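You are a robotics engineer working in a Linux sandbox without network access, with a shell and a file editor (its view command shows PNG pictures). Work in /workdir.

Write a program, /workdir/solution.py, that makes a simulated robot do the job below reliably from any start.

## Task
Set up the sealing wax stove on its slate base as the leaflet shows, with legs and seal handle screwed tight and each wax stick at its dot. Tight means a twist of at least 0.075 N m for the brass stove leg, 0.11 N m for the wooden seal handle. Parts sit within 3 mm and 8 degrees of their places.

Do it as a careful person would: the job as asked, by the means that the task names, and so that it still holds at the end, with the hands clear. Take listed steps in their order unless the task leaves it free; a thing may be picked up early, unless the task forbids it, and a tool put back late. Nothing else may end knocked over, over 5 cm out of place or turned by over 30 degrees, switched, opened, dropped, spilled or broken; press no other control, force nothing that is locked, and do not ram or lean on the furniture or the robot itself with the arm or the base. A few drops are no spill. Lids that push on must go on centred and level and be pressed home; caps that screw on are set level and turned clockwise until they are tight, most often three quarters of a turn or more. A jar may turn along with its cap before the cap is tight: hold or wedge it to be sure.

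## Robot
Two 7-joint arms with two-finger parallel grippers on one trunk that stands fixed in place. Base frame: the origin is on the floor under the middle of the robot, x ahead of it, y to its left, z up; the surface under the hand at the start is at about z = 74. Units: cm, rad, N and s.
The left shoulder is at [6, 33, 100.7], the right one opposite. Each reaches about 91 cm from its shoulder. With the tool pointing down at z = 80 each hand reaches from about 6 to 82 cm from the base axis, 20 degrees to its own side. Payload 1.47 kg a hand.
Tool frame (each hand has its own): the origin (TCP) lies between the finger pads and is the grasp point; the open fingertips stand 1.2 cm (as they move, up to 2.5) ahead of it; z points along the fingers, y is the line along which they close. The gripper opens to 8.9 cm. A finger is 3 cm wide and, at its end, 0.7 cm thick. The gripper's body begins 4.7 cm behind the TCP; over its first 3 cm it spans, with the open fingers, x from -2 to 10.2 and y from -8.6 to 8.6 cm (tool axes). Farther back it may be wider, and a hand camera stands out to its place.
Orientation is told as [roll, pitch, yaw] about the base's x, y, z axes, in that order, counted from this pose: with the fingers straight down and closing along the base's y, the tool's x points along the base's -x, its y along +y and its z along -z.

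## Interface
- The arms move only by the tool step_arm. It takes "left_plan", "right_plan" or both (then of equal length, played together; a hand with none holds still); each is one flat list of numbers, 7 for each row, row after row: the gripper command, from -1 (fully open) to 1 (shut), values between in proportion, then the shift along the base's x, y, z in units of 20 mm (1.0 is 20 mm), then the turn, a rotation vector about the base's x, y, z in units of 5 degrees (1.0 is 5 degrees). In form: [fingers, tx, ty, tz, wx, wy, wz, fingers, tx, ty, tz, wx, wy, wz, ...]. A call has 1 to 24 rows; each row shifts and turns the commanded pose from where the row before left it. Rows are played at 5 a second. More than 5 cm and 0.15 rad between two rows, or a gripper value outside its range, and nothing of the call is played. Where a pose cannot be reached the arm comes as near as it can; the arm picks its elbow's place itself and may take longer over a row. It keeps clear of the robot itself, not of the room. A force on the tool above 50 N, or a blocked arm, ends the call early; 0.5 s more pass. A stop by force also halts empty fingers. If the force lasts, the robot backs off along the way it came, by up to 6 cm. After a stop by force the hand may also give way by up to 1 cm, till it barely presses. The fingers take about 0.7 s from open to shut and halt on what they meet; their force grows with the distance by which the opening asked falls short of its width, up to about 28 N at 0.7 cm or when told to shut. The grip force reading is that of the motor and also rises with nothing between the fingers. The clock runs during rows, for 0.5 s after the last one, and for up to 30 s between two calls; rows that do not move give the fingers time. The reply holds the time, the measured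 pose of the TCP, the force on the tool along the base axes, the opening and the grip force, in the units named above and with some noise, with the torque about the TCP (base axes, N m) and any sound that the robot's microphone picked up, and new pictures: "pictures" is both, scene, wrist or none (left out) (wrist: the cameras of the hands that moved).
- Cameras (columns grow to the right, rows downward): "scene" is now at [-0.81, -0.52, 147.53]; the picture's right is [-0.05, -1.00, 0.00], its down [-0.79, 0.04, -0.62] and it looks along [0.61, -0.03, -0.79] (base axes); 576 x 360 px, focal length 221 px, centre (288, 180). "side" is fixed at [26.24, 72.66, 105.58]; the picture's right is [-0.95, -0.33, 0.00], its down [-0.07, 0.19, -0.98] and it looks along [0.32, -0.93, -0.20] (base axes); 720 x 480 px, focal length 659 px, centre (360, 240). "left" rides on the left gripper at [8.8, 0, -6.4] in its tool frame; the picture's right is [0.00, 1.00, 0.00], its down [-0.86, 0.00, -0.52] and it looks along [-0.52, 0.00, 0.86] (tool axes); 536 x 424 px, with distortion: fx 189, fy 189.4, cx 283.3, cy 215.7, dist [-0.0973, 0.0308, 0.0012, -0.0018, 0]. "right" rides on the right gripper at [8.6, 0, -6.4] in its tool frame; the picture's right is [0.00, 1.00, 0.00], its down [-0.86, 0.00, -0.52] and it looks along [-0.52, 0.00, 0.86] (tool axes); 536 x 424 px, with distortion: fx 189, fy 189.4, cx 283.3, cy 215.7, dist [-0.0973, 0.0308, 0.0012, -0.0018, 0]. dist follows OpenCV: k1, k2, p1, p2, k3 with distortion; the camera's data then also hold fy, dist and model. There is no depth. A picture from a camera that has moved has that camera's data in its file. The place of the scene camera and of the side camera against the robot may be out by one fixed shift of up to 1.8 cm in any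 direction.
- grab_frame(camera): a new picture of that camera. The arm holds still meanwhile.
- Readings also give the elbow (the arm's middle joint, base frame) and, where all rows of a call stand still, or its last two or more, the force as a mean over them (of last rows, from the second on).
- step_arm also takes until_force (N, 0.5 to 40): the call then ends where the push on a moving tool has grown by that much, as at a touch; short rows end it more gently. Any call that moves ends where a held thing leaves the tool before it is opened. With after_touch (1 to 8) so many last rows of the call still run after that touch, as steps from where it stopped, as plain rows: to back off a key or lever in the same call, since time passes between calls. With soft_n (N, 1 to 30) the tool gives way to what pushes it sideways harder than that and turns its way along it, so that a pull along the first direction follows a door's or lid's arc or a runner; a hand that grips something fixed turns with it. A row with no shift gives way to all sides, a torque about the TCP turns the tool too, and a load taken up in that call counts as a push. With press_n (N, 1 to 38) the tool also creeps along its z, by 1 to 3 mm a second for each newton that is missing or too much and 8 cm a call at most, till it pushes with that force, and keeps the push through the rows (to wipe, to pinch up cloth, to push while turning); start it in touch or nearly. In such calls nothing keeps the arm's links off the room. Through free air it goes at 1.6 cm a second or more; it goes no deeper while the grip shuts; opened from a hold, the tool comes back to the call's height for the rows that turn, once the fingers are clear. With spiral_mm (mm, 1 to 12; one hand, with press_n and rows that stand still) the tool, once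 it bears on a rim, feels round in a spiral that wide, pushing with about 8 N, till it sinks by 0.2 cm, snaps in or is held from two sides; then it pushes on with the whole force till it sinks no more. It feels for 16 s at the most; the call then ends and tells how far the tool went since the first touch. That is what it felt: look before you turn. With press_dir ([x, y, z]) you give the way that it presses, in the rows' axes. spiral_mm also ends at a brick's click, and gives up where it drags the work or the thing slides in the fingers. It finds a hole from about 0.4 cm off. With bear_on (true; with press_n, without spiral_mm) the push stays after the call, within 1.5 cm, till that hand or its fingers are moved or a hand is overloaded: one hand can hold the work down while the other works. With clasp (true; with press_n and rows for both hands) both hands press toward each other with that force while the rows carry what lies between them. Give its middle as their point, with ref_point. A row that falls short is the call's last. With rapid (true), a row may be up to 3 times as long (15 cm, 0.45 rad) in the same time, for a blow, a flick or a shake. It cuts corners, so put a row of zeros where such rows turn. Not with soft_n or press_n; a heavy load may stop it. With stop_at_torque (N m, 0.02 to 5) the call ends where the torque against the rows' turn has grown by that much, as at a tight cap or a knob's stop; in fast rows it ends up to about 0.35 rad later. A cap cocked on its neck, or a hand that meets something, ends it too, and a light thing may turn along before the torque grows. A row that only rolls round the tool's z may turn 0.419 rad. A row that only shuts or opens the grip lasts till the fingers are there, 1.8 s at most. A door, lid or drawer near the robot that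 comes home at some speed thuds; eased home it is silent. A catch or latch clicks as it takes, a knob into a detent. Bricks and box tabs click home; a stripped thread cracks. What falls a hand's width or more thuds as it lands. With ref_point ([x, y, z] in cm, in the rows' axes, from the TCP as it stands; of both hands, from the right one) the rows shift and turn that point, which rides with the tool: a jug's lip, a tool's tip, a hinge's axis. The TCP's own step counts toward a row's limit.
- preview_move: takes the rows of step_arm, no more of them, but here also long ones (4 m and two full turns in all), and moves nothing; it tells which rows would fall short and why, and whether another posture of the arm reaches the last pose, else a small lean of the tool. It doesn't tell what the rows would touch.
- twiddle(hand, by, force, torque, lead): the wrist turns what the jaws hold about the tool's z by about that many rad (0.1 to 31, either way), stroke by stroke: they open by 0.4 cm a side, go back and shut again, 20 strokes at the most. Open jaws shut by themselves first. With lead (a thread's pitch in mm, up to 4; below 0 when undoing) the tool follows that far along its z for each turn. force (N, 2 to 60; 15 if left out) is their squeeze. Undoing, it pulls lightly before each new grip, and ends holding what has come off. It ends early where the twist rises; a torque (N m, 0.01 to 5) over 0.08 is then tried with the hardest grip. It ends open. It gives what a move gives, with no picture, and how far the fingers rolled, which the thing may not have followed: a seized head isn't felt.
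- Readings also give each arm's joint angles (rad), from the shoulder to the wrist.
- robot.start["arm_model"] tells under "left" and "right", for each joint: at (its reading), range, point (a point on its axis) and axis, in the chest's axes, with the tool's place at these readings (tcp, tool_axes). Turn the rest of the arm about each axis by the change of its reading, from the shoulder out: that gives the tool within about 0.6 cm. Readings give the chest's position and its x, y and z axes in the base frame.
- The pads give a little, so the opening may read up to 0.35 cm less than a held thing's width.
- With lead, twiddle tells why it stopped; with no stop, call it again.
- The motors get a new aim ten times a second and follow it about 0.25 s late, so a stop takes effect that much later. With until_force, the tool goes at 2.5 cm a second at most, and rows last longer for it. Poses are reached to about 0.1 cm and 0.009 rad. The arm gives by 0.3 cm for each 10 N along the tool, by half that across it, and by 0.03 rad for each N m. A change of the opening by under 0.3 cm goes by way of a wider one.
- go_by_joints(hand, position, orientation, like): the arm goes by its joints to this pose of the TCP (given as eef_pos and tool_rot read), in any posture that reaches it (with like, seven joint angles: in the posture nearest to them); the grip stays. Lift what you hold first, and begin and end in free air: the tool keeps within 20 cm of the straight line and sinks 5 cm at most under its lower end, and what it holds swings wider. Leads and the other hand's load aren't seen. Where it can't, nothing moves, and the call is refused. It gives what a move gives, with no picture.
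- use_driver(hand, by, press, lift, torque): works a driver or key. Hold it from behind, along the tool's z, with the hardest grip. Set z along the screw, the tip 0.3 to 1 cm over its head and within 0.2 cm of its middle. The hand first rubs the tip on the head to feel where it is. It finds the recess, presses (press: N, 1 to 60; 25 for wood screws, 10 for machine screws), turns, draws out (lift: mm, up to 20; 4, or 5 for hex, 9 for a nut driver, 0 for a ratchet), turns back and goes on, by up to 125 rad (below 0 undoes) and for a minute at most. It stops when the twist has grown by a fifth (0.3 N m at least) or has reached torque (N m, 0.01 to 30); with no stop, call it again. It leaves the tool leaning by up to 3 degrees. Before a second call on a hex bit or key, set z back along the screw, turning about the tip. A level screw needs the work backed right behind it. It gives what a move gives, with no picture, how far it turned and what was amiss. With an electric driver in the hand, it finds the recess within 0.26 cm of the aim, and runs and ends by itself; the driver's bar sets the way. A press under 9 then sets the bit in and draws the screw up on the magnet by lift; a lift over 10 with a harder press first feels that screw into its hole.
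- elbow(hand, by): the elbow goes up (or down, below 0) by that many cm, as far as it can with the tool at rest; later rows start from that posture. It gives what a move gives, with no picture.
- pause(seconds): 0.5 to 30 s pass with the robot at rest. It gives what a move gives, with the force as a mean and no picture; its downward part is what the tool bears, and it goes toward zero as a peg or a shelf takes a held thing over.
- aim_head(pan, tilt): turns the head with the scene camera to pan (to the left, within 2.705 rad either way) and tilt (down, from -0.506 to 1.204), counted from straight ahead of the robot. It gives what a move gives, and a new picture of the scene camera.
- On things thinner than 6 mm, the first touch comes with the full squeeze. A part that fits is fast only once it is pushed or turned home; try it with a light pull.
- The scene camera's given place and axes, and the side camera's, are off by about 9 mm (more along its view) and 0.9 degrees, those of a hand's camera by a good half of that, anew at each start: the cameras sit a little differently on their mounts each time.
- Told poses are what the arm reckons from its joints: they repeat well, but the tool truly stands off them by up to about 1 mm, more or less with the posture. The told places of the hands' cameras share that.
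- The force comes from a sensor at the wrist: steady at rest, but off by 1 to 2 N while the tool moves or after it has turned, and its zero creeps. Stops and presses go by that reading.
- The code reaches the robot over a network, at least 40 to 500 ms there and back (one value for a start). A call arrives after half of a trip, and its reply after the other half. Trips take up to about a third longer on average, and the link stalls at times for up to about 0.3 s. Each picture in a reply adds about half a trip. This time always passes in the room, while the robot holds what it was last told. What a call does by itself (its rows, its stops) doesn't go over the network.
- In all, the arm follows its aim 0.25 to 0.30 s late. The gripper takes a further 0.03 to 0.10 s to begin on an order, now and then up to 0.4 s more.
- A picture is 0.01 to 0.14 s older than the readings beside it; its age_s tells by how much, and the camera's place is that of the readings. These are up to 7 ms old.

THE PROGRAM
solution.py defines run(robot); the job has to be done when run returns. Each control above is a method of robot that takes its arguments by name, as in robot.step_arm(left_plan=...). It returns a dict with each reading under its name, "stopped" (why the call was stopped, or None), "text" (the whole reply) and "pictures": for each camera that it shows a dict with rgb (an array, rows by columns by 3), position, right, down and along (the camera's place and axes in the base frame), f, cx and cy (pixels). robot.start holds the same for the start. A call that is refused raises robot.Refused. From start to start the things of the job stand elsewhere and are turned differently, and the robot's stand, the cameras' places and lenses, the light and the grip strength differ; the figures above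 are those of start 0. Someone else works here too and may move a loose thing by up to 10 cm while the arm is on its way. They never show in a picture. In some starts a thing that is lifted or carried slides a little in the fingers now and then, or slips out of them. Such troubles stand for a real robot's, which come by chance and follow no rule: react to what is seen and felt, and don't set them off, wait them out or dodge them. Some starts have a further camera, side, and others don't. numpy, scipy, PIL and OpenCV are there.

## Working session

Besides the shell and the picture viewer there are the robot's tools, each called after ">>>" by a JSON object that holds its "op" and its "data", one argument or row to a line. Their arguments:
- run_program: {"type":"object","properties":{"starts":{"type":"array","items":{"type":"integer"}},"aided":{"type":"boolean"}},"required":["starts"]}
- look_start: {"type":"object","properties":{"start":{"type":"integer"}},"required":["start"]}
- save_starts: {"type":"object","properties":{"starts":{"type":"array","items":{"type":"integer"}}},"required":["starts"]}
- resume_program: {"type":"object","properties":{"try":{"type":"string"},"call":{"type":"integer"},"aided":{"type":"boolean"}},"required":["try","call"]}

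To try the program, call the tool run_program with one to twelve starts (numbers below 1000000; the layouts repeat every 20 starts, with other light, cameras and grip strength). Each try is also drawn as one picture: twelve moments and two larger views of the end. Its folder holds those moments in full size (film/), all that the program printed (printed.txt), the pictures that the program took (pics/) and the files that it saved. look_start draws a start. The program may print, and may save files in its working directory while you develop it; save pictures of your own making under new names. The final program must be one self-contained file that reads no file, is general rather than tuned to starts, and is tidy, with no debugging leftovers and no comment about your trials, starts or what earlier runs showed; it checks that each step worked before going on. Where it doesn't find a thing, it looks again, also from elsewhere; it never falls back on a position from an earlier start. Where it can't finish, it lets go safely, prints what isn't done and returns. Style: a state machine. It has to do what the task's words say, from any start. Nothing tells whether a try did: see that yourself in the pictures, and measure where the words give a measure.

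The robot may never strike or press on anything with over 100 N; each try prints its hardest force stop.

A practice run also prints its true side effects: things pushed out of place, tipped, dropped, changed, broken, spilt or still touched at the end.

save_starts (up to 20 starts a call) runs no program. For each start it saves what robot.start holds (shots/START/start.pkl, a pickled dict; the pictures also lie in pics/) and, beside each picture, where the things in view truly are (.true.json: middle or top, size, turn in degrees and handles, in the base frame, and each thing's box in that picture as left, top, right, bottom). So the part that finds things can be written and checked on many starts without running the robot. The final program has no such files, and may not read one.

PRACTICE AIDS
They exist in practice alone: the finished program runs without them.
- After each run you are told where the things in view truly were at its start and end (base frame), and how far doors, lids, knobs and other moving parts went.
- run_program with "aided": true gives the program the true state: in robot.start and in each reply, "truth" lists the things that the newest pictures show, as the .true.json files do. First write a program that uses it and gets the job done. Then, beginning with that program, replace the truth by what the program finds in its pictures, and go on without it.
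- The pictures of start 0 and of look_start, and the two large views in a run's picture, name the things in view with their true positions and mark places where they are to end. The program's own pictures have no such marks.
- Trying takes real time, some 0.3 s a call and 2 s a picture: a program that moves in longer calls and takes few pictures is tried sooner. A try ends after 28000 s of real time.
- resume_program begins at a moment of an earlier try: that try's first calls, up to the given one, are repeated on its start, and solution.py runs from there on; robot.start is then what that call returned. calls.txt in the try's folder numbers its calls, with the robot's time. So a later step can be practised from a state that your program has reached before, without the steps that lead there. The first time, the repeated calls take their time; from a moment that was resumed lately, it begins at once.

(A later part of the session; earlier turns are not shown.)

```bash
cd /workdir && ls && wc -l src/*.py && cat build.sh devwrap.py
```

```text
ba0.py
build.sh
cal007.pkl
cam0.py
d1.py
d2.py
d3.py
d4.py
d5.py
dev.py
devwrap.py
fit007.pkl
kin.py
lib0.py
lib1.py
mont.py
mount2_left.npy
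mount2_right.npy
pics
prof.py
runs
shots
solution.py
src
start0
t2.py
tk.py
truth.py
v
   90 src/10_geom.py
   32 src/15_colours.py
   56 src/20_shapes.py
   39 src/25_models.py
   69 src/27_kinds.py
  307 src/30_vision.py
   38 src/40_gripper.py
  177 src/50_arm.py
  136 src/60_scene.py
  107 src/70_planner.py
  433 src/80_job.py
 1484 total
#!/bin/bash
cd /workdir; cat src/*.py > solution.py
if [ "$1" = dev ]; then cat devwrap.py >> solution.py; fi
python3 -c "import time;t=time.time();import solution;print('built',round(time.time()-t,1),'s')"


# ======== DEV ONLY
import pickle, time, traceback
np.set_printoptions(precision=2, suppress=True, linewidth=200)
_LOG = []
def dlog(*a): _LOG.append(' '.join(str(x) for x in a))
_print = print
def print(*a): dlog('>>', *a); _print(*a)
class Rec:
    def __init__(s, robot):
        s.r, s.Refused, s.start, s.calls, s.t, s.truth = robot, robot.Refused, robot.start, [], 0, []
        s.note('start', {}, robot.start)
    def note(s, n, kw, r):
        if isinstance(r, dict):
            s.t = r.get('t', s.t); tr = r.get('truth')
            if tr and r.get('pictures'): s.truth = tr['things'] if isinstance(tr, dict) else tr
            extra = [l for l in r['text'].split('\n') if not l.startswith(('left_', 'right_', 'chest', 'head', 'truth', 't:', 'taken', 'stops so')) and 'joints allow' not in l and 'as was asked' not in l]
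            if extra: dlog('     #%d' % len(s.calls), n, ' / '.join(extra).replace('; the commanded pose is now the measured one', '')[:260])
            r = {**r, 'pictures': {c: {k: v for k, v in p.items() if k != 'rgb'} for c, p in r['pictures'].items()}}
        s.calls.append((n, kw, r))
    def __getattr__(s, n):
        def f(**kw):
            try: r = getattr(s.r, n)(**kw)
            except s.Refused as e:
                s.note(n, kw, str(e)); dlog('   REFUSED', n, e); raise
            s.note(n, kw, r); return r
        return f
def _terr(job, part):
    key = {'seal': 'brass seal'}.get(part.kind.name, part.kind.name); sh = part.kind.shape
    mid = (sh.corners.max(0) + sh.corners.min(0)) / 2
    b = job.scene.board[:3, 3]; off = b - [round(b[0] - 2.2) + 2.2, round(b[1]), 75.1]
    c = [(apply(part.pose @ tn, mid) - off - t['centre'], t) for t in job.robot.truth if key in t['name'] for tn in part.kind.turns]
    s = f'at {apply(part.pose, mid) - off} tilt {tilt(part.pose) / DEG:.1f}'
    if not c: return s
    e, t = min(c, key=lambda x: norm(x[0]))
    return s + f" err {e} true tilt {t['tilt']}" + ('' if sh.turned else f" dyaw {wrap((np.arctan2(part.pose[1, 0], part.pose[0, 0]) - t['yaw'] * DEG) * len(part.kind.turns)) / len(part.kind.turns) / DEG:.1f}")
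def _after(cls, name, fn):
    old = getattr(cls, name)
    def new(self, *a, **k):
        r = old(self, *a, **k); fn(self, r, *a, **k); return r
    new.__name__ = name; setattr(cls, name, new)
def _state(name):
    old = getattr(Job, name)
    def new(self):
        global _J; _J = self
        dlog(f'[{len(self.robot.calls) - 1}] t={self.robot.t:.0f} cpu={time.process_time():.0f} {name}', self.part.kind.name if self.part else ''); return old(self)
    setattr(Job, name, new)
for _n in 'find_table calibrate_cameras survey locate pick seat set_aside put_down regrip screw review recover finish'.split(): _state(_n)
_after(Job, 'find_parts', lambda j, r: [dlog('   ', p.kind.name, 'LOST' if p.lost else _terr(j, p)) for p in j.scene.parts if not p.done])
_after(Job, 'calibrate_cameras', lambda j, r: dlog('    slate', j.scene.slate[:3, 3], 'offset', j.arms[1].offset))
def _q(p, vs, pose=None): return np.array([quality(p.kind.shape, p.pose if pose is None else pose, [v]) for v in vs])
_after(Scene, 'track', lambda s, r, p, vs: (p is _J.part or not r) and dlog('    track', p.kind.name, r, _q(p, vs), _terr(_J, p)))
_after(Scene, 'search', lambda s, r, p, vs, c, rad: rad < 99 and dlog('    search', p.kind.name, r, _q(p, vs), _terr(_J, p)))
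_after(Scene, 'seated', lambda s, r, p, vs: dlog('    seated', p.kind.name, r, _q(p, vs), 'off seat', p.pose[:3, 3] - (s.slate @ p.seat)[:3, 3], _terr(_J, p)))
_after(Job, 'measure_hold', lambda j, r, **k: dlog('    hold: vs plan', apply(inv(j.grasp), j.part.kind.shape.middle) - apply(inv(j.plan.grasp), j.part.kind.shape.middle), turn_between(inv(j.plan.grasp), inv(j.grasp)) / DEG, _terr(j, j.part), 'slate', j.scene.slate[:3, 3]))
_after(Job, 'side_view', lambda j, r, *a: dlog('    SIDE VIEW', r is not None))
_after(Job, 'has_sunk', lambda j, r: dlog('    sunk', r, j.arm.pose[:3, 3] - j.seat_pose(0)[:3, 3], 'F', j.arm.read('ft_force')))
_pm = plan_move
def plan_move(scene, part, arms, goals):
    t = time.time(); p = _pm(scene, part, arms, goals)
    dlog('    plan', p and f'{p.arm.hand} cost {p.cost:.2f} tcp {p.grasp[:3, 3]} lean {180 - tilt(p.grasp) / DEG:.0f} slant {180 - tilt(part.pose @ p.grasp) / DEG:.0f} open {p.opening:.1f} twist {p.arm.chain.twist(part.pose @ p.grasp):.1f}>{p.arm.chain.twist(p.goal @ p.grasp):.1f}', f'{time.time() - t:.1f}s'); return p
_run = run
def run(robot):
    rec = Rec(robot)
    try: _run(rec)
    except Exception: print(traceback.format_exc()[-900:])
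    finally:
        pickle.dump(rec.calls, open('calls.pkl', 'wb')); open('log.txt', 'w').write('\n'.join(_LOG) + '\n')
```

```bash
cd /workdir && cat src/10_geom.py src/15_colours.py src/20_shapes.py src/25_models.py src/27_kinds.py
```

```text
"""Sets up the sealing wax stove in the order of its leaflet.

Lengths are in cm, angles in rad, and poses are 4 x 4 matrices in the robot's base frame.
Things are found by fitting their outlines to the pictures of the hand cameras, whose mounts
are first calibrated on the slate. The state machine at the end of the file does the job.
"""
import itertools
from collections import namedtuple
from dataclasses import dataclass

import cv2
import numpy as np
from numpy.linalg import inv, norm
from scipy.ndimage import gaussian_filter1d
from scipy.spatial import cKDTree
from scipy.spatial.transform import Rotation

PI = np.pi
DEG = PI / 180
UP = np.array([0.0, 0.0, 1.0])


class Setback(Exception):
    """Something did not work; the message says what."""


# ---------------------------------------------------------------- poses

def frame(place=(0, 0, 0), turn=(0, 0, 0)):
    pose = np.eye(4)
    pose[:3, :3] = cv2.Rodrigues(np.array(turn, float))[0]
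    pose[:3, 3] = place
    return pose


def shift(x=0.0, y=0.0, z=0.0):
    return frame((x, y, z))


def roll(angle):
    return frame(turn=(angle, 0, 0))


def pitch(angle):
    return frame(turn=(0, angle, 0))


def yaw(angle):
    return frame(turn=(0, 0, angle))


def apply(pose, points):
    return np.asarray(points, float) @ pose[:3, :3].T + pose[:3, 3]


def nudged(pose, by=(0, 0, 0), turn=(0, 0, 0), about=None):
    """The pose turned about a point (its own origin by default) and shifted, in base axes."""
    about = pose[:3, 3] if about is None else np.asarray(about)
    return frame(about + by, turn) @ frame(-about) @ pose


def turn_between(a, b):
    return Rotation.from_matrix(b[:3, :3] @ a[:3, :3].T).as_rotvec()


def swing(a, b):
    """The shortest rotation vector that takes unit vector a to b."""
    axis = np.cross(a, b)
    return axis / max(norm(axis), 1e-9) * np.arctan2(norm(axis), np.dot(a, b))


def tilt(pose):
    return float(np.arccos(np.clip(pose[2, 2], -1, 1)))


def wrap(angle):
    return (angle + PI) % (2 * PI) - PI


def circle(count):
    return np.arange(count) * 2 * PI / count


def grid(*axes):
    return np.stack(np.meshgrid(*axes, indexing="ij"), -1)


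TOOL_DOWN = pitch(PI)


# ---------------------------------------------------------------- colours

BOARD_COLOUR, SLATE_COLOUR = (200, 160, 110), (104, 99, 95)
PALETTE = {
    "wood": [(205, 166, 116), (160, 125, 82), (115, 88, 56)],
    "grey": [(178, 173, 153), (140, 136, 118), (105, 100, 96), (72, 68, 65)],
    "black": [(30, 28, 26), (10, 10, 10)],
    "white": [(243, 224, 195), (215, 200, 182)],
    "brass": [(150, 103, 34), (205, 157, 66), (250, 215, 90), (110, 68, 10), (100, 70, 28)],
    "copper": [(163, 91, 51), (205, 124, 75), (245, 160, 100), (110, 56, 26)],
    "rosewood": [(109, 63, 49), (122, 80, 66), (92, 53, 36), (65, 37, 24)],
    "red": [(115, 39, 26), (163, 49, 40), (200, 76, 72)],
    "green": [(55, 90, 46), (76, 134, 74), (100, 165, 100)],
}
STUFFS = list(PALETTE)


def tint(rgb):
    """Colours in a space where a step of one is about the spread of one stuff's looks."""
    red, green, blue = np.moveaxis(np.asarray(rgb, np.float32) + 6, -1, 0)
    return np.stack([(red - green) / (red + green) / 0.035, (green - blue) / (green + blue) / 0.05,
                     np.log(red + green + blue) / 0.22], -1)


def likelihoods(rgb):
    """For each pixel, how likely each stuff is."""
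    tints = tint(rgb)
    layers = [np.max([(1 + ((tints - sample) ** 2).sum(-1) / 6) ** -5 for sample in tint(samples)], axis=0)
              for samples in PALETTE.values()]
    return np.array(layers) / np.sum(layers, axis=0)


# ---------------------------------------------------------------- shapes

def lathe(profile, stuff, place=np.eye(4), sides=20):
    """The faces of a (radius, height) profile turned about z, with the stuff that they show."""
    angles = circle(sides) + PI / sides
    rings = apply(place, [[(r * np.cos(a), r * np.sin(a), z) for a in angles] for r, z in profile])
    onward = np.roll(rings, -1, axis=1)
    return np.stack([rings[:-1], onward[:-1], onward[1:], rings[1:]], 2).reshape(-1, 4, 3), stuff


def rod(radius, low, high, stuff, place=np.eye(4)):
    return lathe([(0, low), (radius, low), (radius, high), (0, high)], stuff, place)


def hoop(inner, outer, low, high, stuff, place=np.eye(4)):
    return lathe([(inner, low), (outer, low), (outer, high), (inner, high), (inner, low)], stuff, place)


def block(length, width, low, high, stuff, place=np.eye(4)):
    stretch = np.diag([length / np.sqrt(2), width / np.sqrt(2), 1, 1])
    return lathe([(0, low), (1, low), (1, high), (0, high)], stuff, place @ stretch, 4)


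class Shape:
    """A thing's surface. Pieces without stuff take up room, but are not looked for in pictures."""

    def __init__(self, *pieces, spacing=0.25, turned=False):
        self.turned = turned
        self.corners = np.unique(np.concatenate([quads for quads, _ in pieces]).reshape(-1, 3).round(4), axis=0)
        cloud = np.concatenate([self.sprinkle(quad, spacing) for quads, _ in pieces for quad in quads])
        self.cloud = cloud[np.unique((cloud / spacing * 1.5).round(), axis=0, return_index=True)[1]]
        self.middle = self.cloud.mean(0)
        shown = [(quad, stuff, number) for number, (quads, stuff) in enumerate(pieces) if stuff for quad in quads]
        if not shown:
            return
        self.faces = np.array([quad for quad, _, _ in shown])
        self.stuff = np.array([STUFFS.index(stuff) for _, stuff, _ in shown])
        self.centres = self.faces.mean(1)
        self.normals = np.cross(self.faces[:, 2] - self.faces[:, 0], self.faces[:, 3] - self.faces[:, 1])
        sharing = {}
        for face, (quad, _, number) in enumerate(shown):
            ends = [tuple(corner) for corner in quad.round(4)]
            for a, b in zip(ends, ends[1:] + ends[:1]):
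                if a != b:
                    sharing.setdefault((number, *sorted((a, b))), []).append(face)
        self.edges = np.array([key[1:] for key in sharing])
        self.neighbours = np.array([(faces + [-1])[:2] for faces in sharing.values()])

    @staticmethod
    def sprinkle(quad, spacing):
        a, b, c, d = quad
        u = np.linspace(0, 1, int(max(norm(b - a), norm(c - d)) / spacing) + 2)[:, None, None]
        v = np.linspace(0, 1, int(norm(d - a) / spacing) + 2)[None, :, None]
        return ((a + (b - a) * u) * (1 - v) + (d + (c - d) * u) * v).reshape(-1, 3)


# Each part has its origin in the middle of its foot, with z upward as it stands on the stove.
THIRDS = [yaw(angle) for angle in circle(3)]
TEA_LIGHT = Shape(rod(1.9, 0, 1.5, None), lathe([(1.88, 1.46), (0, 1.46)], "white", sides=32), turned=True)
LEG = Shape(lathe([(0, 0), (0.65, 0), (0.65, 3.15), (0.74, 3.15), (0.74, 4.95), (0.3, 4.95), (0.3, 5.65), (0.15, 5.8),
                   (0, 5.8)], "brass"), turned=True)
TRIVET = Shape(hoop(1.57, 2.1, 0, 1.2, "copper"),
               *[hoop(0.35, 0.74, 0.32, 0.56, "copper", third @ shift(3.4)) for third in THIRDS],
               *[block(1.0, 0.98, 0.32, 0.56, "copper", third @ shift(2.45)) for third in THIRDS])
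SPOON = Shape(lathe([(0, 0), (0.9, 0), (1.3, 0.4), (1.3, 1.1), (1.84, 1.1), (1.84, 1.25), (0, 1.25)], "brass"),
              block(2.6, 0.57, 1.1, 1.25, "brass", shift(-2.95)),
              rod(0.5, 4.12, 9.55, "rosewood", shift(z=1.17) @ pitch(-PI / 2)))
SEAL = Shape(block(2.34, 2.34, 0, 1.42, "brass"),
             lathe([(0, 1.4), (0.65, 1.4), (0.65, 1.8), (0.36, 1.8), (0.36, 2.6), (0, 2.6)], "brass"))
HANDLE = Shape(rod(0.76, 0, 1.2, "brass"),
               lathe([(0, 1.2), (0.78, 1.2), (0.66, 1.8), (0.6, 2.4), (0.65, 3.1), (0.87, 3.8), (1.12, 4.5),
                      (1.2, 5.2), (1.21, 5.8), (1.14, 6.35), (0.62, 6.65), (0, 6.7)], "rosewood"), turned=True)
RED_STICK = Shape(block(1.1, 1.1, 0, 7.5, "red"))
GREEN_STICK = Shape(block(1.1, 1.1, 0, 7.5, "green"))

# The slate and the board have their origins in the middle of their tops, with x away from the robot.
STOVE = shift(0, 2.8)
STUDS = [STOVE @ yaw(angle * DEG) @ shift(3.4) for angle in (30, 270, 150)]
POCKET = shift(0, -5.8)
SOCKETS = [shift(3, -11.2), shift(-3, -11.2)]
DOTS = [shift(3, -9.65), shift(-3, -9.65)]
FORK = shift(0, 11.2)
SLATE_SIZE, BOARD_SIZE = np.array([11, 25.6, 2]), np.array([25, 62, 1.1])
SLATE_ON_BOARD = shift(5.5, 0, SLATE_SIZE[2])
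SLATE = Shape(block(*SLATE_SIZE[:2], -SLATE_SIZE[2], 0, None), spacing=0.4)
SLATE_FITTINGS = Shape(*[rod(0.3, 0, 1, None, stud) for stud in STUDS],
                       rod(0.3, 0, 5.3, None, FORK), block(1.9, 0.8, 5.2, 6.6, None, FORK))
BOARD = Shape(block(*BOARD_SIZE[:2], -BOARD_SIZE[2], 0, None), spacing=0.4)
BOARD_FITTINGS = Shape(hoop(1.4, 1.9, 0, 1.6, None, shift(-7.5, -4)), block(2, 0.6, 0, 1.2, None, shift(-7.5, 4.4)),
                       rod(0.35, 0, 0.8, None, shift(-6, -25)),
                       *[block(1.9, 1.9, 0, 1.5, None, shift(6, y)) for y in (-18, -25)],
                       *[rod(0.28, 0, 0.8, None, shift(8.5, y)) for y in (17.5, 22.5, 27.5)])
LEAFLET = Shape(block(0.3, 42, 0, 29.3, None, shift(17.5, 0, -BOARD_SIZE[2]) @ pitch(24 * DEG)), spacing=0.7)


# ---------------------------------------------------------------- the parts and their places

@dataclass(eq=False)
class Kind:
    name: str
    shape: Shape
    stuff: str           # the colour that it is searched by
    rests: list          # the ways in which it may stand or lie
    turns: list          # the turns that leave it as it is
    width: float         # between the fingers
    pinches: list        # where the pads may meet it, in the tool's axes
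    depths: tuple        # how far past that point the fingertips may reach
    entry: float         # how far above its seat it begins to go in
    proud: float = 0.0   # how far above its seat it may be when it is let go
    torque: float = 0.0  # in N m, with a margin over what counts as tight
    lead: float = 0.0    # of its thread, in mm


@dataclass(eq=False)
class Part:
    kind: Kind
    seat: np.ndarray         # its place, in the slate's frame
    pose: np.ndarray = None  # where it was last seen
    lost: bool = True
    done: bool = False
    turned: float = 0.0      # how far it has been screwed on
    tries: int = 0

    @property
    def middle(self):
        return apply(self.pose, self.kind.shape.middle)


def spun(count, pose=np.eye(4), span=360):
    return [yaw(angle * span / 360) @ pose for angle in circle(count)]


def pinched_at(height, count):
    return spun(count, shift(z=height) @ TOOL_DOWN)


TEA_LIGHT_KIND = Kind("tea light", TEA_LIGHT, "white", spun(1) + spun(4, pitch(25 * DEG)) + spun(12, pitch(PI / 2)),
                      spun(24), 3.8, pinched_at(1.1, 24), (0.45, 0.3), entry=0.5)
LEG_KIND = Kind("stove leg", LEG, "brass", spun(1) + spun(24, pitch(PI / 2)),
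                spun(24), 1.44, pinched_at(4.05, 24), (1.1, 0.5, 0.3), entry=1.0, proud=0.3, torque=0.115, lead=1.0)
TRIVET_KIND = Kind("trivet", TRIVET, "copper", spun(8, span=120),
                   spun(3), 4.2, pinched_at(1.0, 36), (0.7, 0.5, 0.3), entry=0.8)
SPOON_KIND = Kind("melting spoon", SPOON, "rosewood", spun(30, pitch(-5 * DEG)), spun(1), 1.0,
                  [shift(x, 0, 1.17) @ roll(angle) @ pinch for x in (-5.2, -7) for angle in circle(24)
                   for pinch in pinched_at(0, 2)], (0.6, 0.45, 0.3), entry=1.1)
SEAL_KIND = Kind("seal", SEAL, "brass", spun(4, span=90) + spun(12, pitch(PI / 2)) + spun(12, pitch(125 * DEG)),
                 spun(4), 2.4, pinched_at(1.15, 4), (0.45, 0.3), entry=0.8, proud=0.2)
HANDLE_KIND = Kind("seal handle", HANDLE, "rosewood", spun(1) + spun(24, pitch(85 * DEG)),
                   spun(24), 2.44, pinched_at(5.5, 24), (1.2, 0.75, 0.5), entry=0.8, proud=0.36, torque=0.165, lead=1.25)
STICK_KINDS = {colour: Kind(f"{colour} wax stick", shape, colour, spun(3, span=90) + spun(12, pitch(PI / 2), 180),
                            spun(4), 1.1, pinched_at(5.6, 4), (1.2, 0.45, 0.25), entry=1.4)
               for colour, shape in (("red", RED_STICK), ("green", GREEN_STICK))}


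def leaflet_steps(dot_colours):
    return [Part(TEA_LIGHT_KIND, STOVE @ shift(z=-0.5)),
            *[Part(LEG_KIND, stud) for stud in STUDS],
            Part(TRIVET_KIND, STOVE @ shift(z=4.7) @ yaw(30 * DEG)),
            Part(SPOON_KIND, STOVE @ shift(z=4.8) @ yaw(-PI / 2)),
            Part(SEAL_KIND, POCKET @ shift(z=-0.8)),
            Part(HANDLE_KIND, POCKET @ shift(z=1.0)),
            *[Part(STICK_KINDS[colour], socket @ shift(z=-1.4)) for colour, socket in zip(dot_colours, SOCKETS)]]
```

```bash
cd /workdir && cat src/30_vision.py src/40_gripper.py
```

```text
# ---------------------------------------------------------------- seeing

def camera_pose(picture):
    axes = np.array([picture["right"], picture["down"], picture["along"]], float).T
    return frame(picture["position"], Rotation.from_matrix(axes).as_rotvec())


def sample(image, pixels):
    return cv2.remap(image, pixels.astype(np.float32), None, cv2.INTER_LINEAR, borderMode=cv2.BORDER_CONSTANT)


class View:
    """A picture with its camera."""

    def __init__(self, picture, mount=np.eye(4), offset=(0, 0, 0)):
        self.rgb = picture["rgb"].astype(np.float32)
        self.told = nudged(camera_pose(picture), offset)
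        self.pose = self.told @ mount
        self.focal = np.array([picture["f"], picture.get("fy", picture["f"])])
        self.centre = np.array([picture["cx"], picture["cy"]])
        self.distortion = picture.get("dist", np.zeros(5))
        self.free = np.pad(np.ones(np.subtract(self.rgb.shape[:2], 8), np.float32), 4)
        self.nearness = np.zeros_like(self.free)
        self.stuff = None

    @property
    def eye(self):
        return self.pose[:3, 3]

    def project(self, points):
        local = (np.asarray(points) - self.eye) @ self.pose[:3, :3]
        x, y = np.clip(np.moveaxis(local[..., :2], -1, 0) / np.maximum(local[..., 2], 0.01), -3, 3)
        k1, k2, p1, p2, k3 = self.distortion
        r = x * x + y * y
        gain = 1 + r * (k1 + r * (k2 + r * k3))
        bent = [x * gain + 2 * p1 * x * y + p2 * (r + 2 * x * x), y * gain + 2 * p2 * x * y + p1 * (r + 2 * y * y)]
        return np.stack(bent, -1) * self.focal + self.centre

    def hide(self, points):
        """Blanks out what lies behind a convex body."""
        hull = cv2.convexHull(self.project(points).round().astype(np.int32))
        cv2.fillConvexPoly(self.free, hull, 0)

    def screen(self, cloud, target):
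        """Notes how near the surfaces are that could cover a thing at the target."""
        columns, rows = self.project(cloud).round().astype(int).T
        inside = (rows >= 0) & (rows < self.free.shape[0]) & (columns >= 0) & (columns < self.free.shape[1])
        nearness = np.zeros_like(self.free)
        np.maximum.at(nearness, (rows[inside], columns[inside]), 1 / norm(cloud[inside] - self.eye, axis=1))
        self.nearness = cv2.dilate(nearness, np.ones((int(0.2 * self.focal[0] / norm(target - self.eye)) * 2 + 3,) * 2))

    def shows(self, points):
        points = np.reshape(points, (1, -1, 3))
        pixels = self.project(points).round()
        covered = sample(self.nearness, pixels) * (norm(points - self.eye, axis=2) - 0.6) > 1
        return ((sample(self.free, pixels) == 1) & ~covered)[0]

    def classify(self, board):
        """Evens out light and colour cast by the board and the slate, and tells the stuffs apart."""
        spots = grid(np.linspace(-12, 12, 25), np.linspace(-30, 30, 61), [0])[:, :, 0]
        on_slate = (abs(spots - SLATE_ON_BOARD[:3, 3])[..., :2] < SLATE_SIZE[:2] / 2).all(-1, keepdims=True)
        pixels = self.project(apply(board, spots + on_slate * UP * SLATE_SIZE[2]))
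        gains = np.where(on_slate, SLATE_COLOUR, BOARD_COLOUR) / np.maximum(sample(self.rgb, pixels), 10)
        gains = gains[sample(self.free, pixels) == 1]
        if len(gains) > 30:
            self.rgb *= np.median(gains, axis=0)
        self.stuff = likelihoods(cv2.GaussianBlur(self.rgb, (0, 0), 0.6)) * self.free


class Silhouette:
    """A shape as a view would show it: which stuff each pixel has, and points on its outline."""
    FINE, BORDER = 3, 6

    def __init__(self, shape, pose, view):
        self.shape, self.pose, self.view = shape, pose, view
        toward = apply(inv(pose), view.eye) - shape.centres
        self.facing = (toward * shape.normals).sum(1) > 0
        order = np.flatnonzero(self.facing)[np.argsort(-norm(toward[self.facing], axis=1))]
        pixels = np.clip(view.project(apply(pose, shape.faces)), -20, np.add(view.free.shape[::-1], 20))
        self.corner = np.floor(pixels.min((0, 1))) - self.BORDER
        self.size = (np.ceil(pixels.max((0, 1))) + self.BORDER - self.corner).astype(int)
        self.labels = np.zeros(self.size[::-1] * self.FINE, np.uint8)
        for quad, stuff in zip((self.fine(pixels[order]) * 16).round().astype(np.int32), shape.stuff[order].tolist()):
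            cv2.fillConvexPoly(self.labels, quad, stuff + 1, shift=4)

    def fine(self, pixels):
        return (pixels - self.corner) * self.FINE + self.FINE // 2

    def outline(self):
        shape, view = self.shape, self.view
        facing = np.append(self.facing, False)[shape.neighbours]
        rim = facing[:, 0] != facing[:, 1]
        faces = shape.neighbours[rim][facing[rim]]
        ends = apply(self.pose, shape.edges[rim])
        lengths = np.minimum(norm(np.diff(view.project(ends), axis=1)[:, 0], axis=1), 300)
        marks = np.arange(0.7, lengths.sum(), 1.5)
        edge = np.searchsorted(np.cumsum(lengths), marks)
        along = ends[edge, 1] - ends[edge, 0]
        points = ends[edge, 1] - along * ((np.cumsum(lengths)[edge] - marks) / lengths[edge])[:, None]
        outline = Outline(view, points, along, points - apply(self.pose, shape.centres[faces[edge]]),
                          shape.stuff[faces[edge]])
        beyond = self.fine(outline.pixels + outline.normals * 0.8).round().astype(int)
        beyond = np.clip(beyond, 0, self.size * self.FINE - 1)
        return outline.only(self.labels[beyond[:, 1], beyond[:, 0]] == 0)

    def agreement(self, margin=0):
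        """From 0 to 1, how well the colours agree in and around the shape, for each shift within the margin."""
        labels = self.labels[self.FINE // 2::self.FINE, self.FINE // 2::self.FINE]
        pixels = grid(*[np.arange(-margin, n + margin) for n in self.size]).transpose(1, 0, 2) + self.corner
        score = np.zeros((2 * margin + 1,) * 2, np.float32)
        for label in np.unique(labels[labels > 0]):
            inside = (labels == label).astype(np.float32)
            around = cv2.dilate(inside, np.ones((9, 9))) * (cv2.dilate(labels, np.ones((3, 3))) == 0)
            weights = (inside - around * inside.sum() / max(around.sum(), 1)) / (labels > 0).sum()
            score += cv2.matchTemplate(sample(self.view.stuff[label - 1], pixels), weights.astype(np.float32),
                                       cv2.TM_CCORR)
        return score


class Outline:
    """Points on a thing's edges, each with the way out of the thing and the stuff on its inner side."""

    def __init__(self, view, points, along, outward, stuff):
        across = np.cross(along, points - view.eye)
        across *= (np.sign((across * outward).sum(1)) / (norm(across, axis=1) + 1e-12))[:, None]
        pixels = view.project(points)
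        normals = (view.project(points + 1e-3 * along) - pixels)[:, ::-1] * (1, -1)
        normals /= norm(normals, axis=1, keepdims=True) + 1e-12
        scale = ((view.project(points + 0.01 * across) - pixels) * normals).sum(1, keepdims=True) / 0.01
        self.view, self.points, self.pixels, self.stuff = view, points, pixels, stuff
        self.normals, self.slopes = normals * np.sign(scale), across * abs(scale)
        if len(points):
            self.only(view.shows(points))

    def only(self, keep):
        for name in ("points", "pixels", "stuff", "normals", "slopes"):
            setattr(self, name, getattr(self, name)[keep])
        return self

    def misses(self, reach):
        """For each point, how many pixels farther out the picture has the edge, and how clear that edge is."""
        if not len(self.points):
            return np.zeros(0), np.zeros(0)
        steps = np.arange(-reach - 3, reach + 3.1, 0.5)
        lines = self.pixels[:, None] + steps[None, :, None] * self.normals[:, None]
        match = np.zeros(lines.shape[:2])
        for stuff in np.unique(self.stuff):
            match[self.stuff == stuff] = sample(self.view.stuff[stuff], lines[self.stuff == stuff])
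        drop = np.clip(-gaussian_filter1d(match, 3, axis=1, order=1, mode="nearest") * 9, 0, 1)
        change = gaussian_filter1d(sample(self.view.rgb, lines), 1.3, axis=1, order=1, mode="nearest")
        edge = norm(change - 0.6 * change.mean(2, keepdims=True), axis=2)
        before, here, after = edge[:, 5:-7], edge[:, 6:-6], edge[:, 7:-5]
        clear = (drop[:, 6:-6] + 0.1) * here / (here + 1.5) * ((here >= before) & (here > after))
        offsets = steps[6:-6] + 0.25 * (after - before) / np.maximum(2 * here - before - after, 1e-6)
        best = np.arange(len(edge)), (clear * np.exp(-(steps[6:-6] / reach) ** 2)).argmax(1)
        return np.clip(offsets[best], -reach, reach), clear[best]

    def equations(self, reach, about):
        """Weighted equations for the shift, and the turn about a point, that bring the outline onto the edges."""
        misses, clear = self.misses(reach)
        weights = clear / np.sqrt(1 + (misses / (0.25 * reach)) ** 2)
        return np.c_[self.slopes, np.cross(self.points - about, self.slopes)] * weights[:, None], misses * weights


def slab_outline(view, pose, size, stuff):
    """The edges of a slab's top that the view sees against what lies beyond."""
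    points, outward = [], []
    for axis, sign in itertools.product((0, 1), (-1, 1)):
        for along in np.arange(0.5, size[1 - axis] - 0.4, size[0] / 25) - size[1 - axis] / 2:
            outward.append(np.eye(3)[axis] * sign)
            points.append(outward[-1] * size[axis] / 2 + np.eye(3)[1 - axis] * along)
    points, outward = apply(pose, points), np.array(outward) @ pose[:3, :3].T
    far = (((points - view.eye) * outward).sum(1) > 0) & (norm(points - view.eye, axis=1) < 45)
    return Outline(view, points[far], np.cross(outward[far], UP), outward[far], np.full(far.sum(), STUFFS.index(stuff)))


def slate_outlines(view, pose, marks):
    return [slab_outline(view, pose, SLATE_SIZE, "grey"), Silhouette(marks, pose, view).outline()]


def slate_marks(colours):
    """The sockets and dots on the slate's top."""
    return Shape(*[lathe([(0.6 * np.sqrt(2), 0), (0, 0)], "black", socket, 4) for socket in SOCKETS],
                 *[lathe([(0.45, 0), (0, 0)], colour, dot) for colour, dot in zip(colours, DOTS)])


def fit(shape, pose, views, ties=np.zeros(6), axes=np.eye(3), reaches=(7, 6, 4, 3, 2, 2)):
    """Moves a shape till its outline lies on the edges in the views.

    The ties are weights that keep it from shifting along, and turning about, each of the axes.
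    """
    start, trust = pose, np.diag(ties) @ np.kron(np.eye(2), axes.T)
    for reach in reaches:
        middle = apply(pose, shape.middle)
        rows = [Silhouette(shape, pose, view).outline().equations(reach, middle) for view in views]
        rows.append((np.diag([2, 2, 2, 4, 4, 4]), np.zeros(6)))
        rows.append((np.r_[0, 0, 0, pose[:3, 2] * 1000 * shape.turned][None], [0]))
        rows.append((trust, trust @ np.r_[apply(start, shape.middle) - middle, turn_between(pose, start)]))
        step = solve(rows)
        pose = nudged(pose, step[:3], step[3:], middle)
    return pose


def fit_slate(pose, views, marks):
    for reach in (6, 4, 2, 2):
        rows = [outline.equations(reach, pose[:3, 3]) for view in views for outline in slate_outlines(view, pose, marks)]
        step = solve(rows + [(np.diag([30, 30, 1e5, 1e6, 1e6, 400]), np.zeros(6))])
        pose = nudged(pose, step[:3], step[3:])
    return pose, edge_share([outline for view in views for outline in slate_outlines(view, pose, marks)])


def solve(rows):
    return np.linalg.lstsq(np.concatenate([a for a, _ in rows]), np.concatenate([b for _, b in rows]), rcond=None)[0]


def quality(shape, pose, views):
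    """From 0 to 1, how much of the outline lies on clear edges of the right stuff."""
    return edge_share([Silhouette(shape, pose, view).outline() for view in views])


def edge_share(outlines):
    misses, clear = np.concatenate([outline.misses(2.5) for outline in outlines], axis=1)
    return float((np.minimum(clear / 0.4, 1) * np.exp(-(misses / 1.2) ** 2)).sum() / max(len(misses), 25))


def find_board(view, height):
    """The rough pose of the wooden board with the grey slate on it and the grey table round it, and a score."""
    cell = 0.5
    spots = grid(np.arange(-15, 15.1, cell), np.arange(-35, 35.1, cell))
    wooden = ((abs(spots) < BOARD_SIZE[:2] / 2).all(-1)
              & (abs(spots - SLATE_ON_BOARD[:2, 3]) > SLATE_SIZE[:2] / 2).any(-1)).astype(np.float32)
    warmth = (view.rgb[..., 0] - view.rgb[..., 2]) / (view.rgb[..., 0] + view.rgb[..., 2] + 30)
    area = grid(np.arange(-45, 45, cell), np.arange(-70, 70, cell), [0])[:, :, 0]
    found = []
    for angle in np.arange(-30, 31, 1.5) * DEG:
        plane = shift(52, 0, height) @ yaw(angle)
        scores = cv2.matchTemplate(sample(warmth, view.project(apply(plane, area))), wooden, cv2.TM_CCOEFF_NORMED)
        corner = area[np.unravel_index(scores.argmax(), scores.shape)]
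        found.append((float(scores.max()), plane @ shift(*(corner[:2] - spots[0, 0]))))
    return max(found, key=lambda entry: entry[0])


def calibrate(views, board, slate, marks):
    """Fits a hand camera's mount together with the poses of the board and the slate."""
    mount = np.zeros(6)
    for reach in (20, 14, 14, 10, 8, 6, 4, 3, 2, 2, 2):
        rows = [(np.eye(13) * 0.5, np.zeros(13))]
        weights = np.array([2, 2, 2, 100, 100, 100])
        rows.append((np.eye(6, 13) * weights[:, None], -mount * weights))
        if reach > 6:
            rows.append((1e4 * (np.eye(3, 13, 7) - np.eye(3, 13, 10)), np.zeros(3)))
        for view in views:
            view.pose = view.told @ frame(mount[:3], mount[3:])
            things = [(outline, slate, [7, 8, 6, 9], 1.0) for outline in slate_outlines(view, slate, marks)]
            things.append((slab_outline(view, board, BOARD_SIZE, "wood"), board, [10, 11, 6, 12], 0.5))
            for outline, pose, columns, weight in things:
                slopes, misses = outline.equations(reach, pose[:3, 3])
                about_eye = slopes[:, 3:] + np.cross(pose[:3, 3] - view.eye, slopes[:, :3])
                matrix = np.zeros((len(misses), 13))
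                matrix[:, :6] = -np.c_[slopes[:, :3] @ view.pose[:3, :3], about_eye @ view.pose[:3, :3]]
                matrix[:, columns] = slopes[:, [0, 1, 2, 5]]
                rows.append((matrix * weight, misses * weight))
        step = solve(rows)
        mount += step[:6]
        slate = nudged(slate, step[[7, 8, 6]], UP * step[9])
        board = nudged(board, step[[10, 11, 6]], UP * step[12])
    for view in views:
        view.pose = view.told @ frame(mount[:3], mount[3:])
    return frame(mount[:3], mount[3:]), board, slate


def candidates(kind, views, ground, allowed):
    """Rough poses of a part on a grid of ground points, the likeliest first."""
    shape, stuff = kind.shape, STUFFS.index(kind.stuff)
    patch = shape.faces[shape.stuff == stuff].reshape(-1, 3).mean(0)
    rests = [shift(*-apply(rest, patch)[:2], -apply(rest, shape.corners)[:, 2].min()) @ rest for rest in kind.rests]
    heat = np.zeros(allowed.shape, np.float32)
    for height in {round(apply(rest, patch)[2], 1) for rest in rests}:
        pixels = [view.project(ground + UP * height) for view in views]
        colour = (sum(sample(view.stuff[stuff], at) for view, at in zip(views, pixels))
                  / (sum(sample(view.free, at) for view, at in zip(views, pixels)) + 0.3))
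        heat = np.maximum(heat, (cv2.GaussianBlur(colour, (0, 0), 3) - cv2.GaussianBlur(colour, (0, 0), 12)) * allowed)
    found, faintest = [], max(0.02, 0.15 * heat.max())
    offsets = grid(np.arange(-2.4, 2.5, 0.12), np.arange(-2.4, 2.5, 0.12), [0])[:, :, 0]
    for _ in range(8):
        if heat.max() < faintest:
            break
        seed = ground[np.unravel_index(heat.argmax(), heat.shape)]
        heat[norm((ground - seed)[..., :2], axis=-1) < 2.5] = 0
        scored = [best_shift(shape, frame(seed) @ rest, views, offsets) for rest in rests]
        found += sorted(scored, key=lambda entry: -entry[0])[:4]
    return sorted(found, key=lambda entry: -entry[0])


def best_shift(shape, pose, views, offsets):
    middle = apply(pose, shape.middle)
    total, count = np.zeros(offsets.shape[:2]), 0.3
    for view in views:
        pixel = view.project(middle)
        if sample(view.free, pixel[None, None])[0, 0] == 1:
            moves = view.project(middle + offsets) - pixel
            margin = int(min(abs(moves).max(), 60)) + 1
            total += sample(Silhouette(shape, pose, view).agreement(margin), moves + margin)
            count += 1
    return total.max() / count, nudged(pose, offsets[np.unravel_index(total.argmax(), total.shape)])


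# ---------------------------------------------------------------- the gripper

FULL_WIDTH = 8.86
LENS = np.array([8.7, 0, -6.4])
GIVE = 0.03  # how far the arm yields along the tool, in cm per N


def fingertip(width):
    """How far the fingertips stand ahead of the TCP; they swing forward as they shut."""
    return np.sqrt(5.45 ** 2 - (width / 2 - 0.9) ** 2) - 2.9


def gripper_boxes(width):
    """The room that the hand takes up, as the lower and upper corners of boxes in the tool frame."""
    y, tip = width / 2, fingertip(width)
    finger = [(1.5, y, y + 0.7, tip - 4.1, tip), (0.9, y, y + 1.35, tip - 4.1, tip - 0.85),
              (1.5, y, y + 1.7, tip - 5.5, tip - 4), (1.3, y, y + 3.3, tip - 7.5, tip - 4.9),
              (0.7, y, y + 4.8, -10, tip - 6.3)]
    boxes = [[(-x, near, low), (x, far, high)] for x, a, b, low, high in finger for near, far in ((a, b), (-b, -a))]
    return np.array(boxes + [[(-2.7, -5.3, -8), (2.7, 5.3, -4.7)], [(-6.2, -5.3, -29), (4, 5.3, -8)],
                             [(6.8, -1.7, -10.5), (11, 1.7, -6.3)], [(3, -1, -13), (9, 1, -8.5)]])


def box_points(box, count=2):
    return grid(*np.linspace(box[0], box[1], count).T).reshape(-1, 3)


def box_corners(boxes):
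    return np.concatenate([box_points(box) for box in boxes])


def clearance(tool, boxes, cloud):
    """The gap between the hand and the nearest of the points, up to 3 cm."""
    local = (cloud - tool[:3, 3]) @ tool[:3, :3]
    local = local[((local > boxes[:, 0].min(0) - 3) & (local < boxes[:, 1].max(0) + 3)).all(1)].T
    return float(np.maximum(boxes[:, 0, :, None] - local, local - boxes[:, 1, :, None]).max(1).min(initial=3))
```

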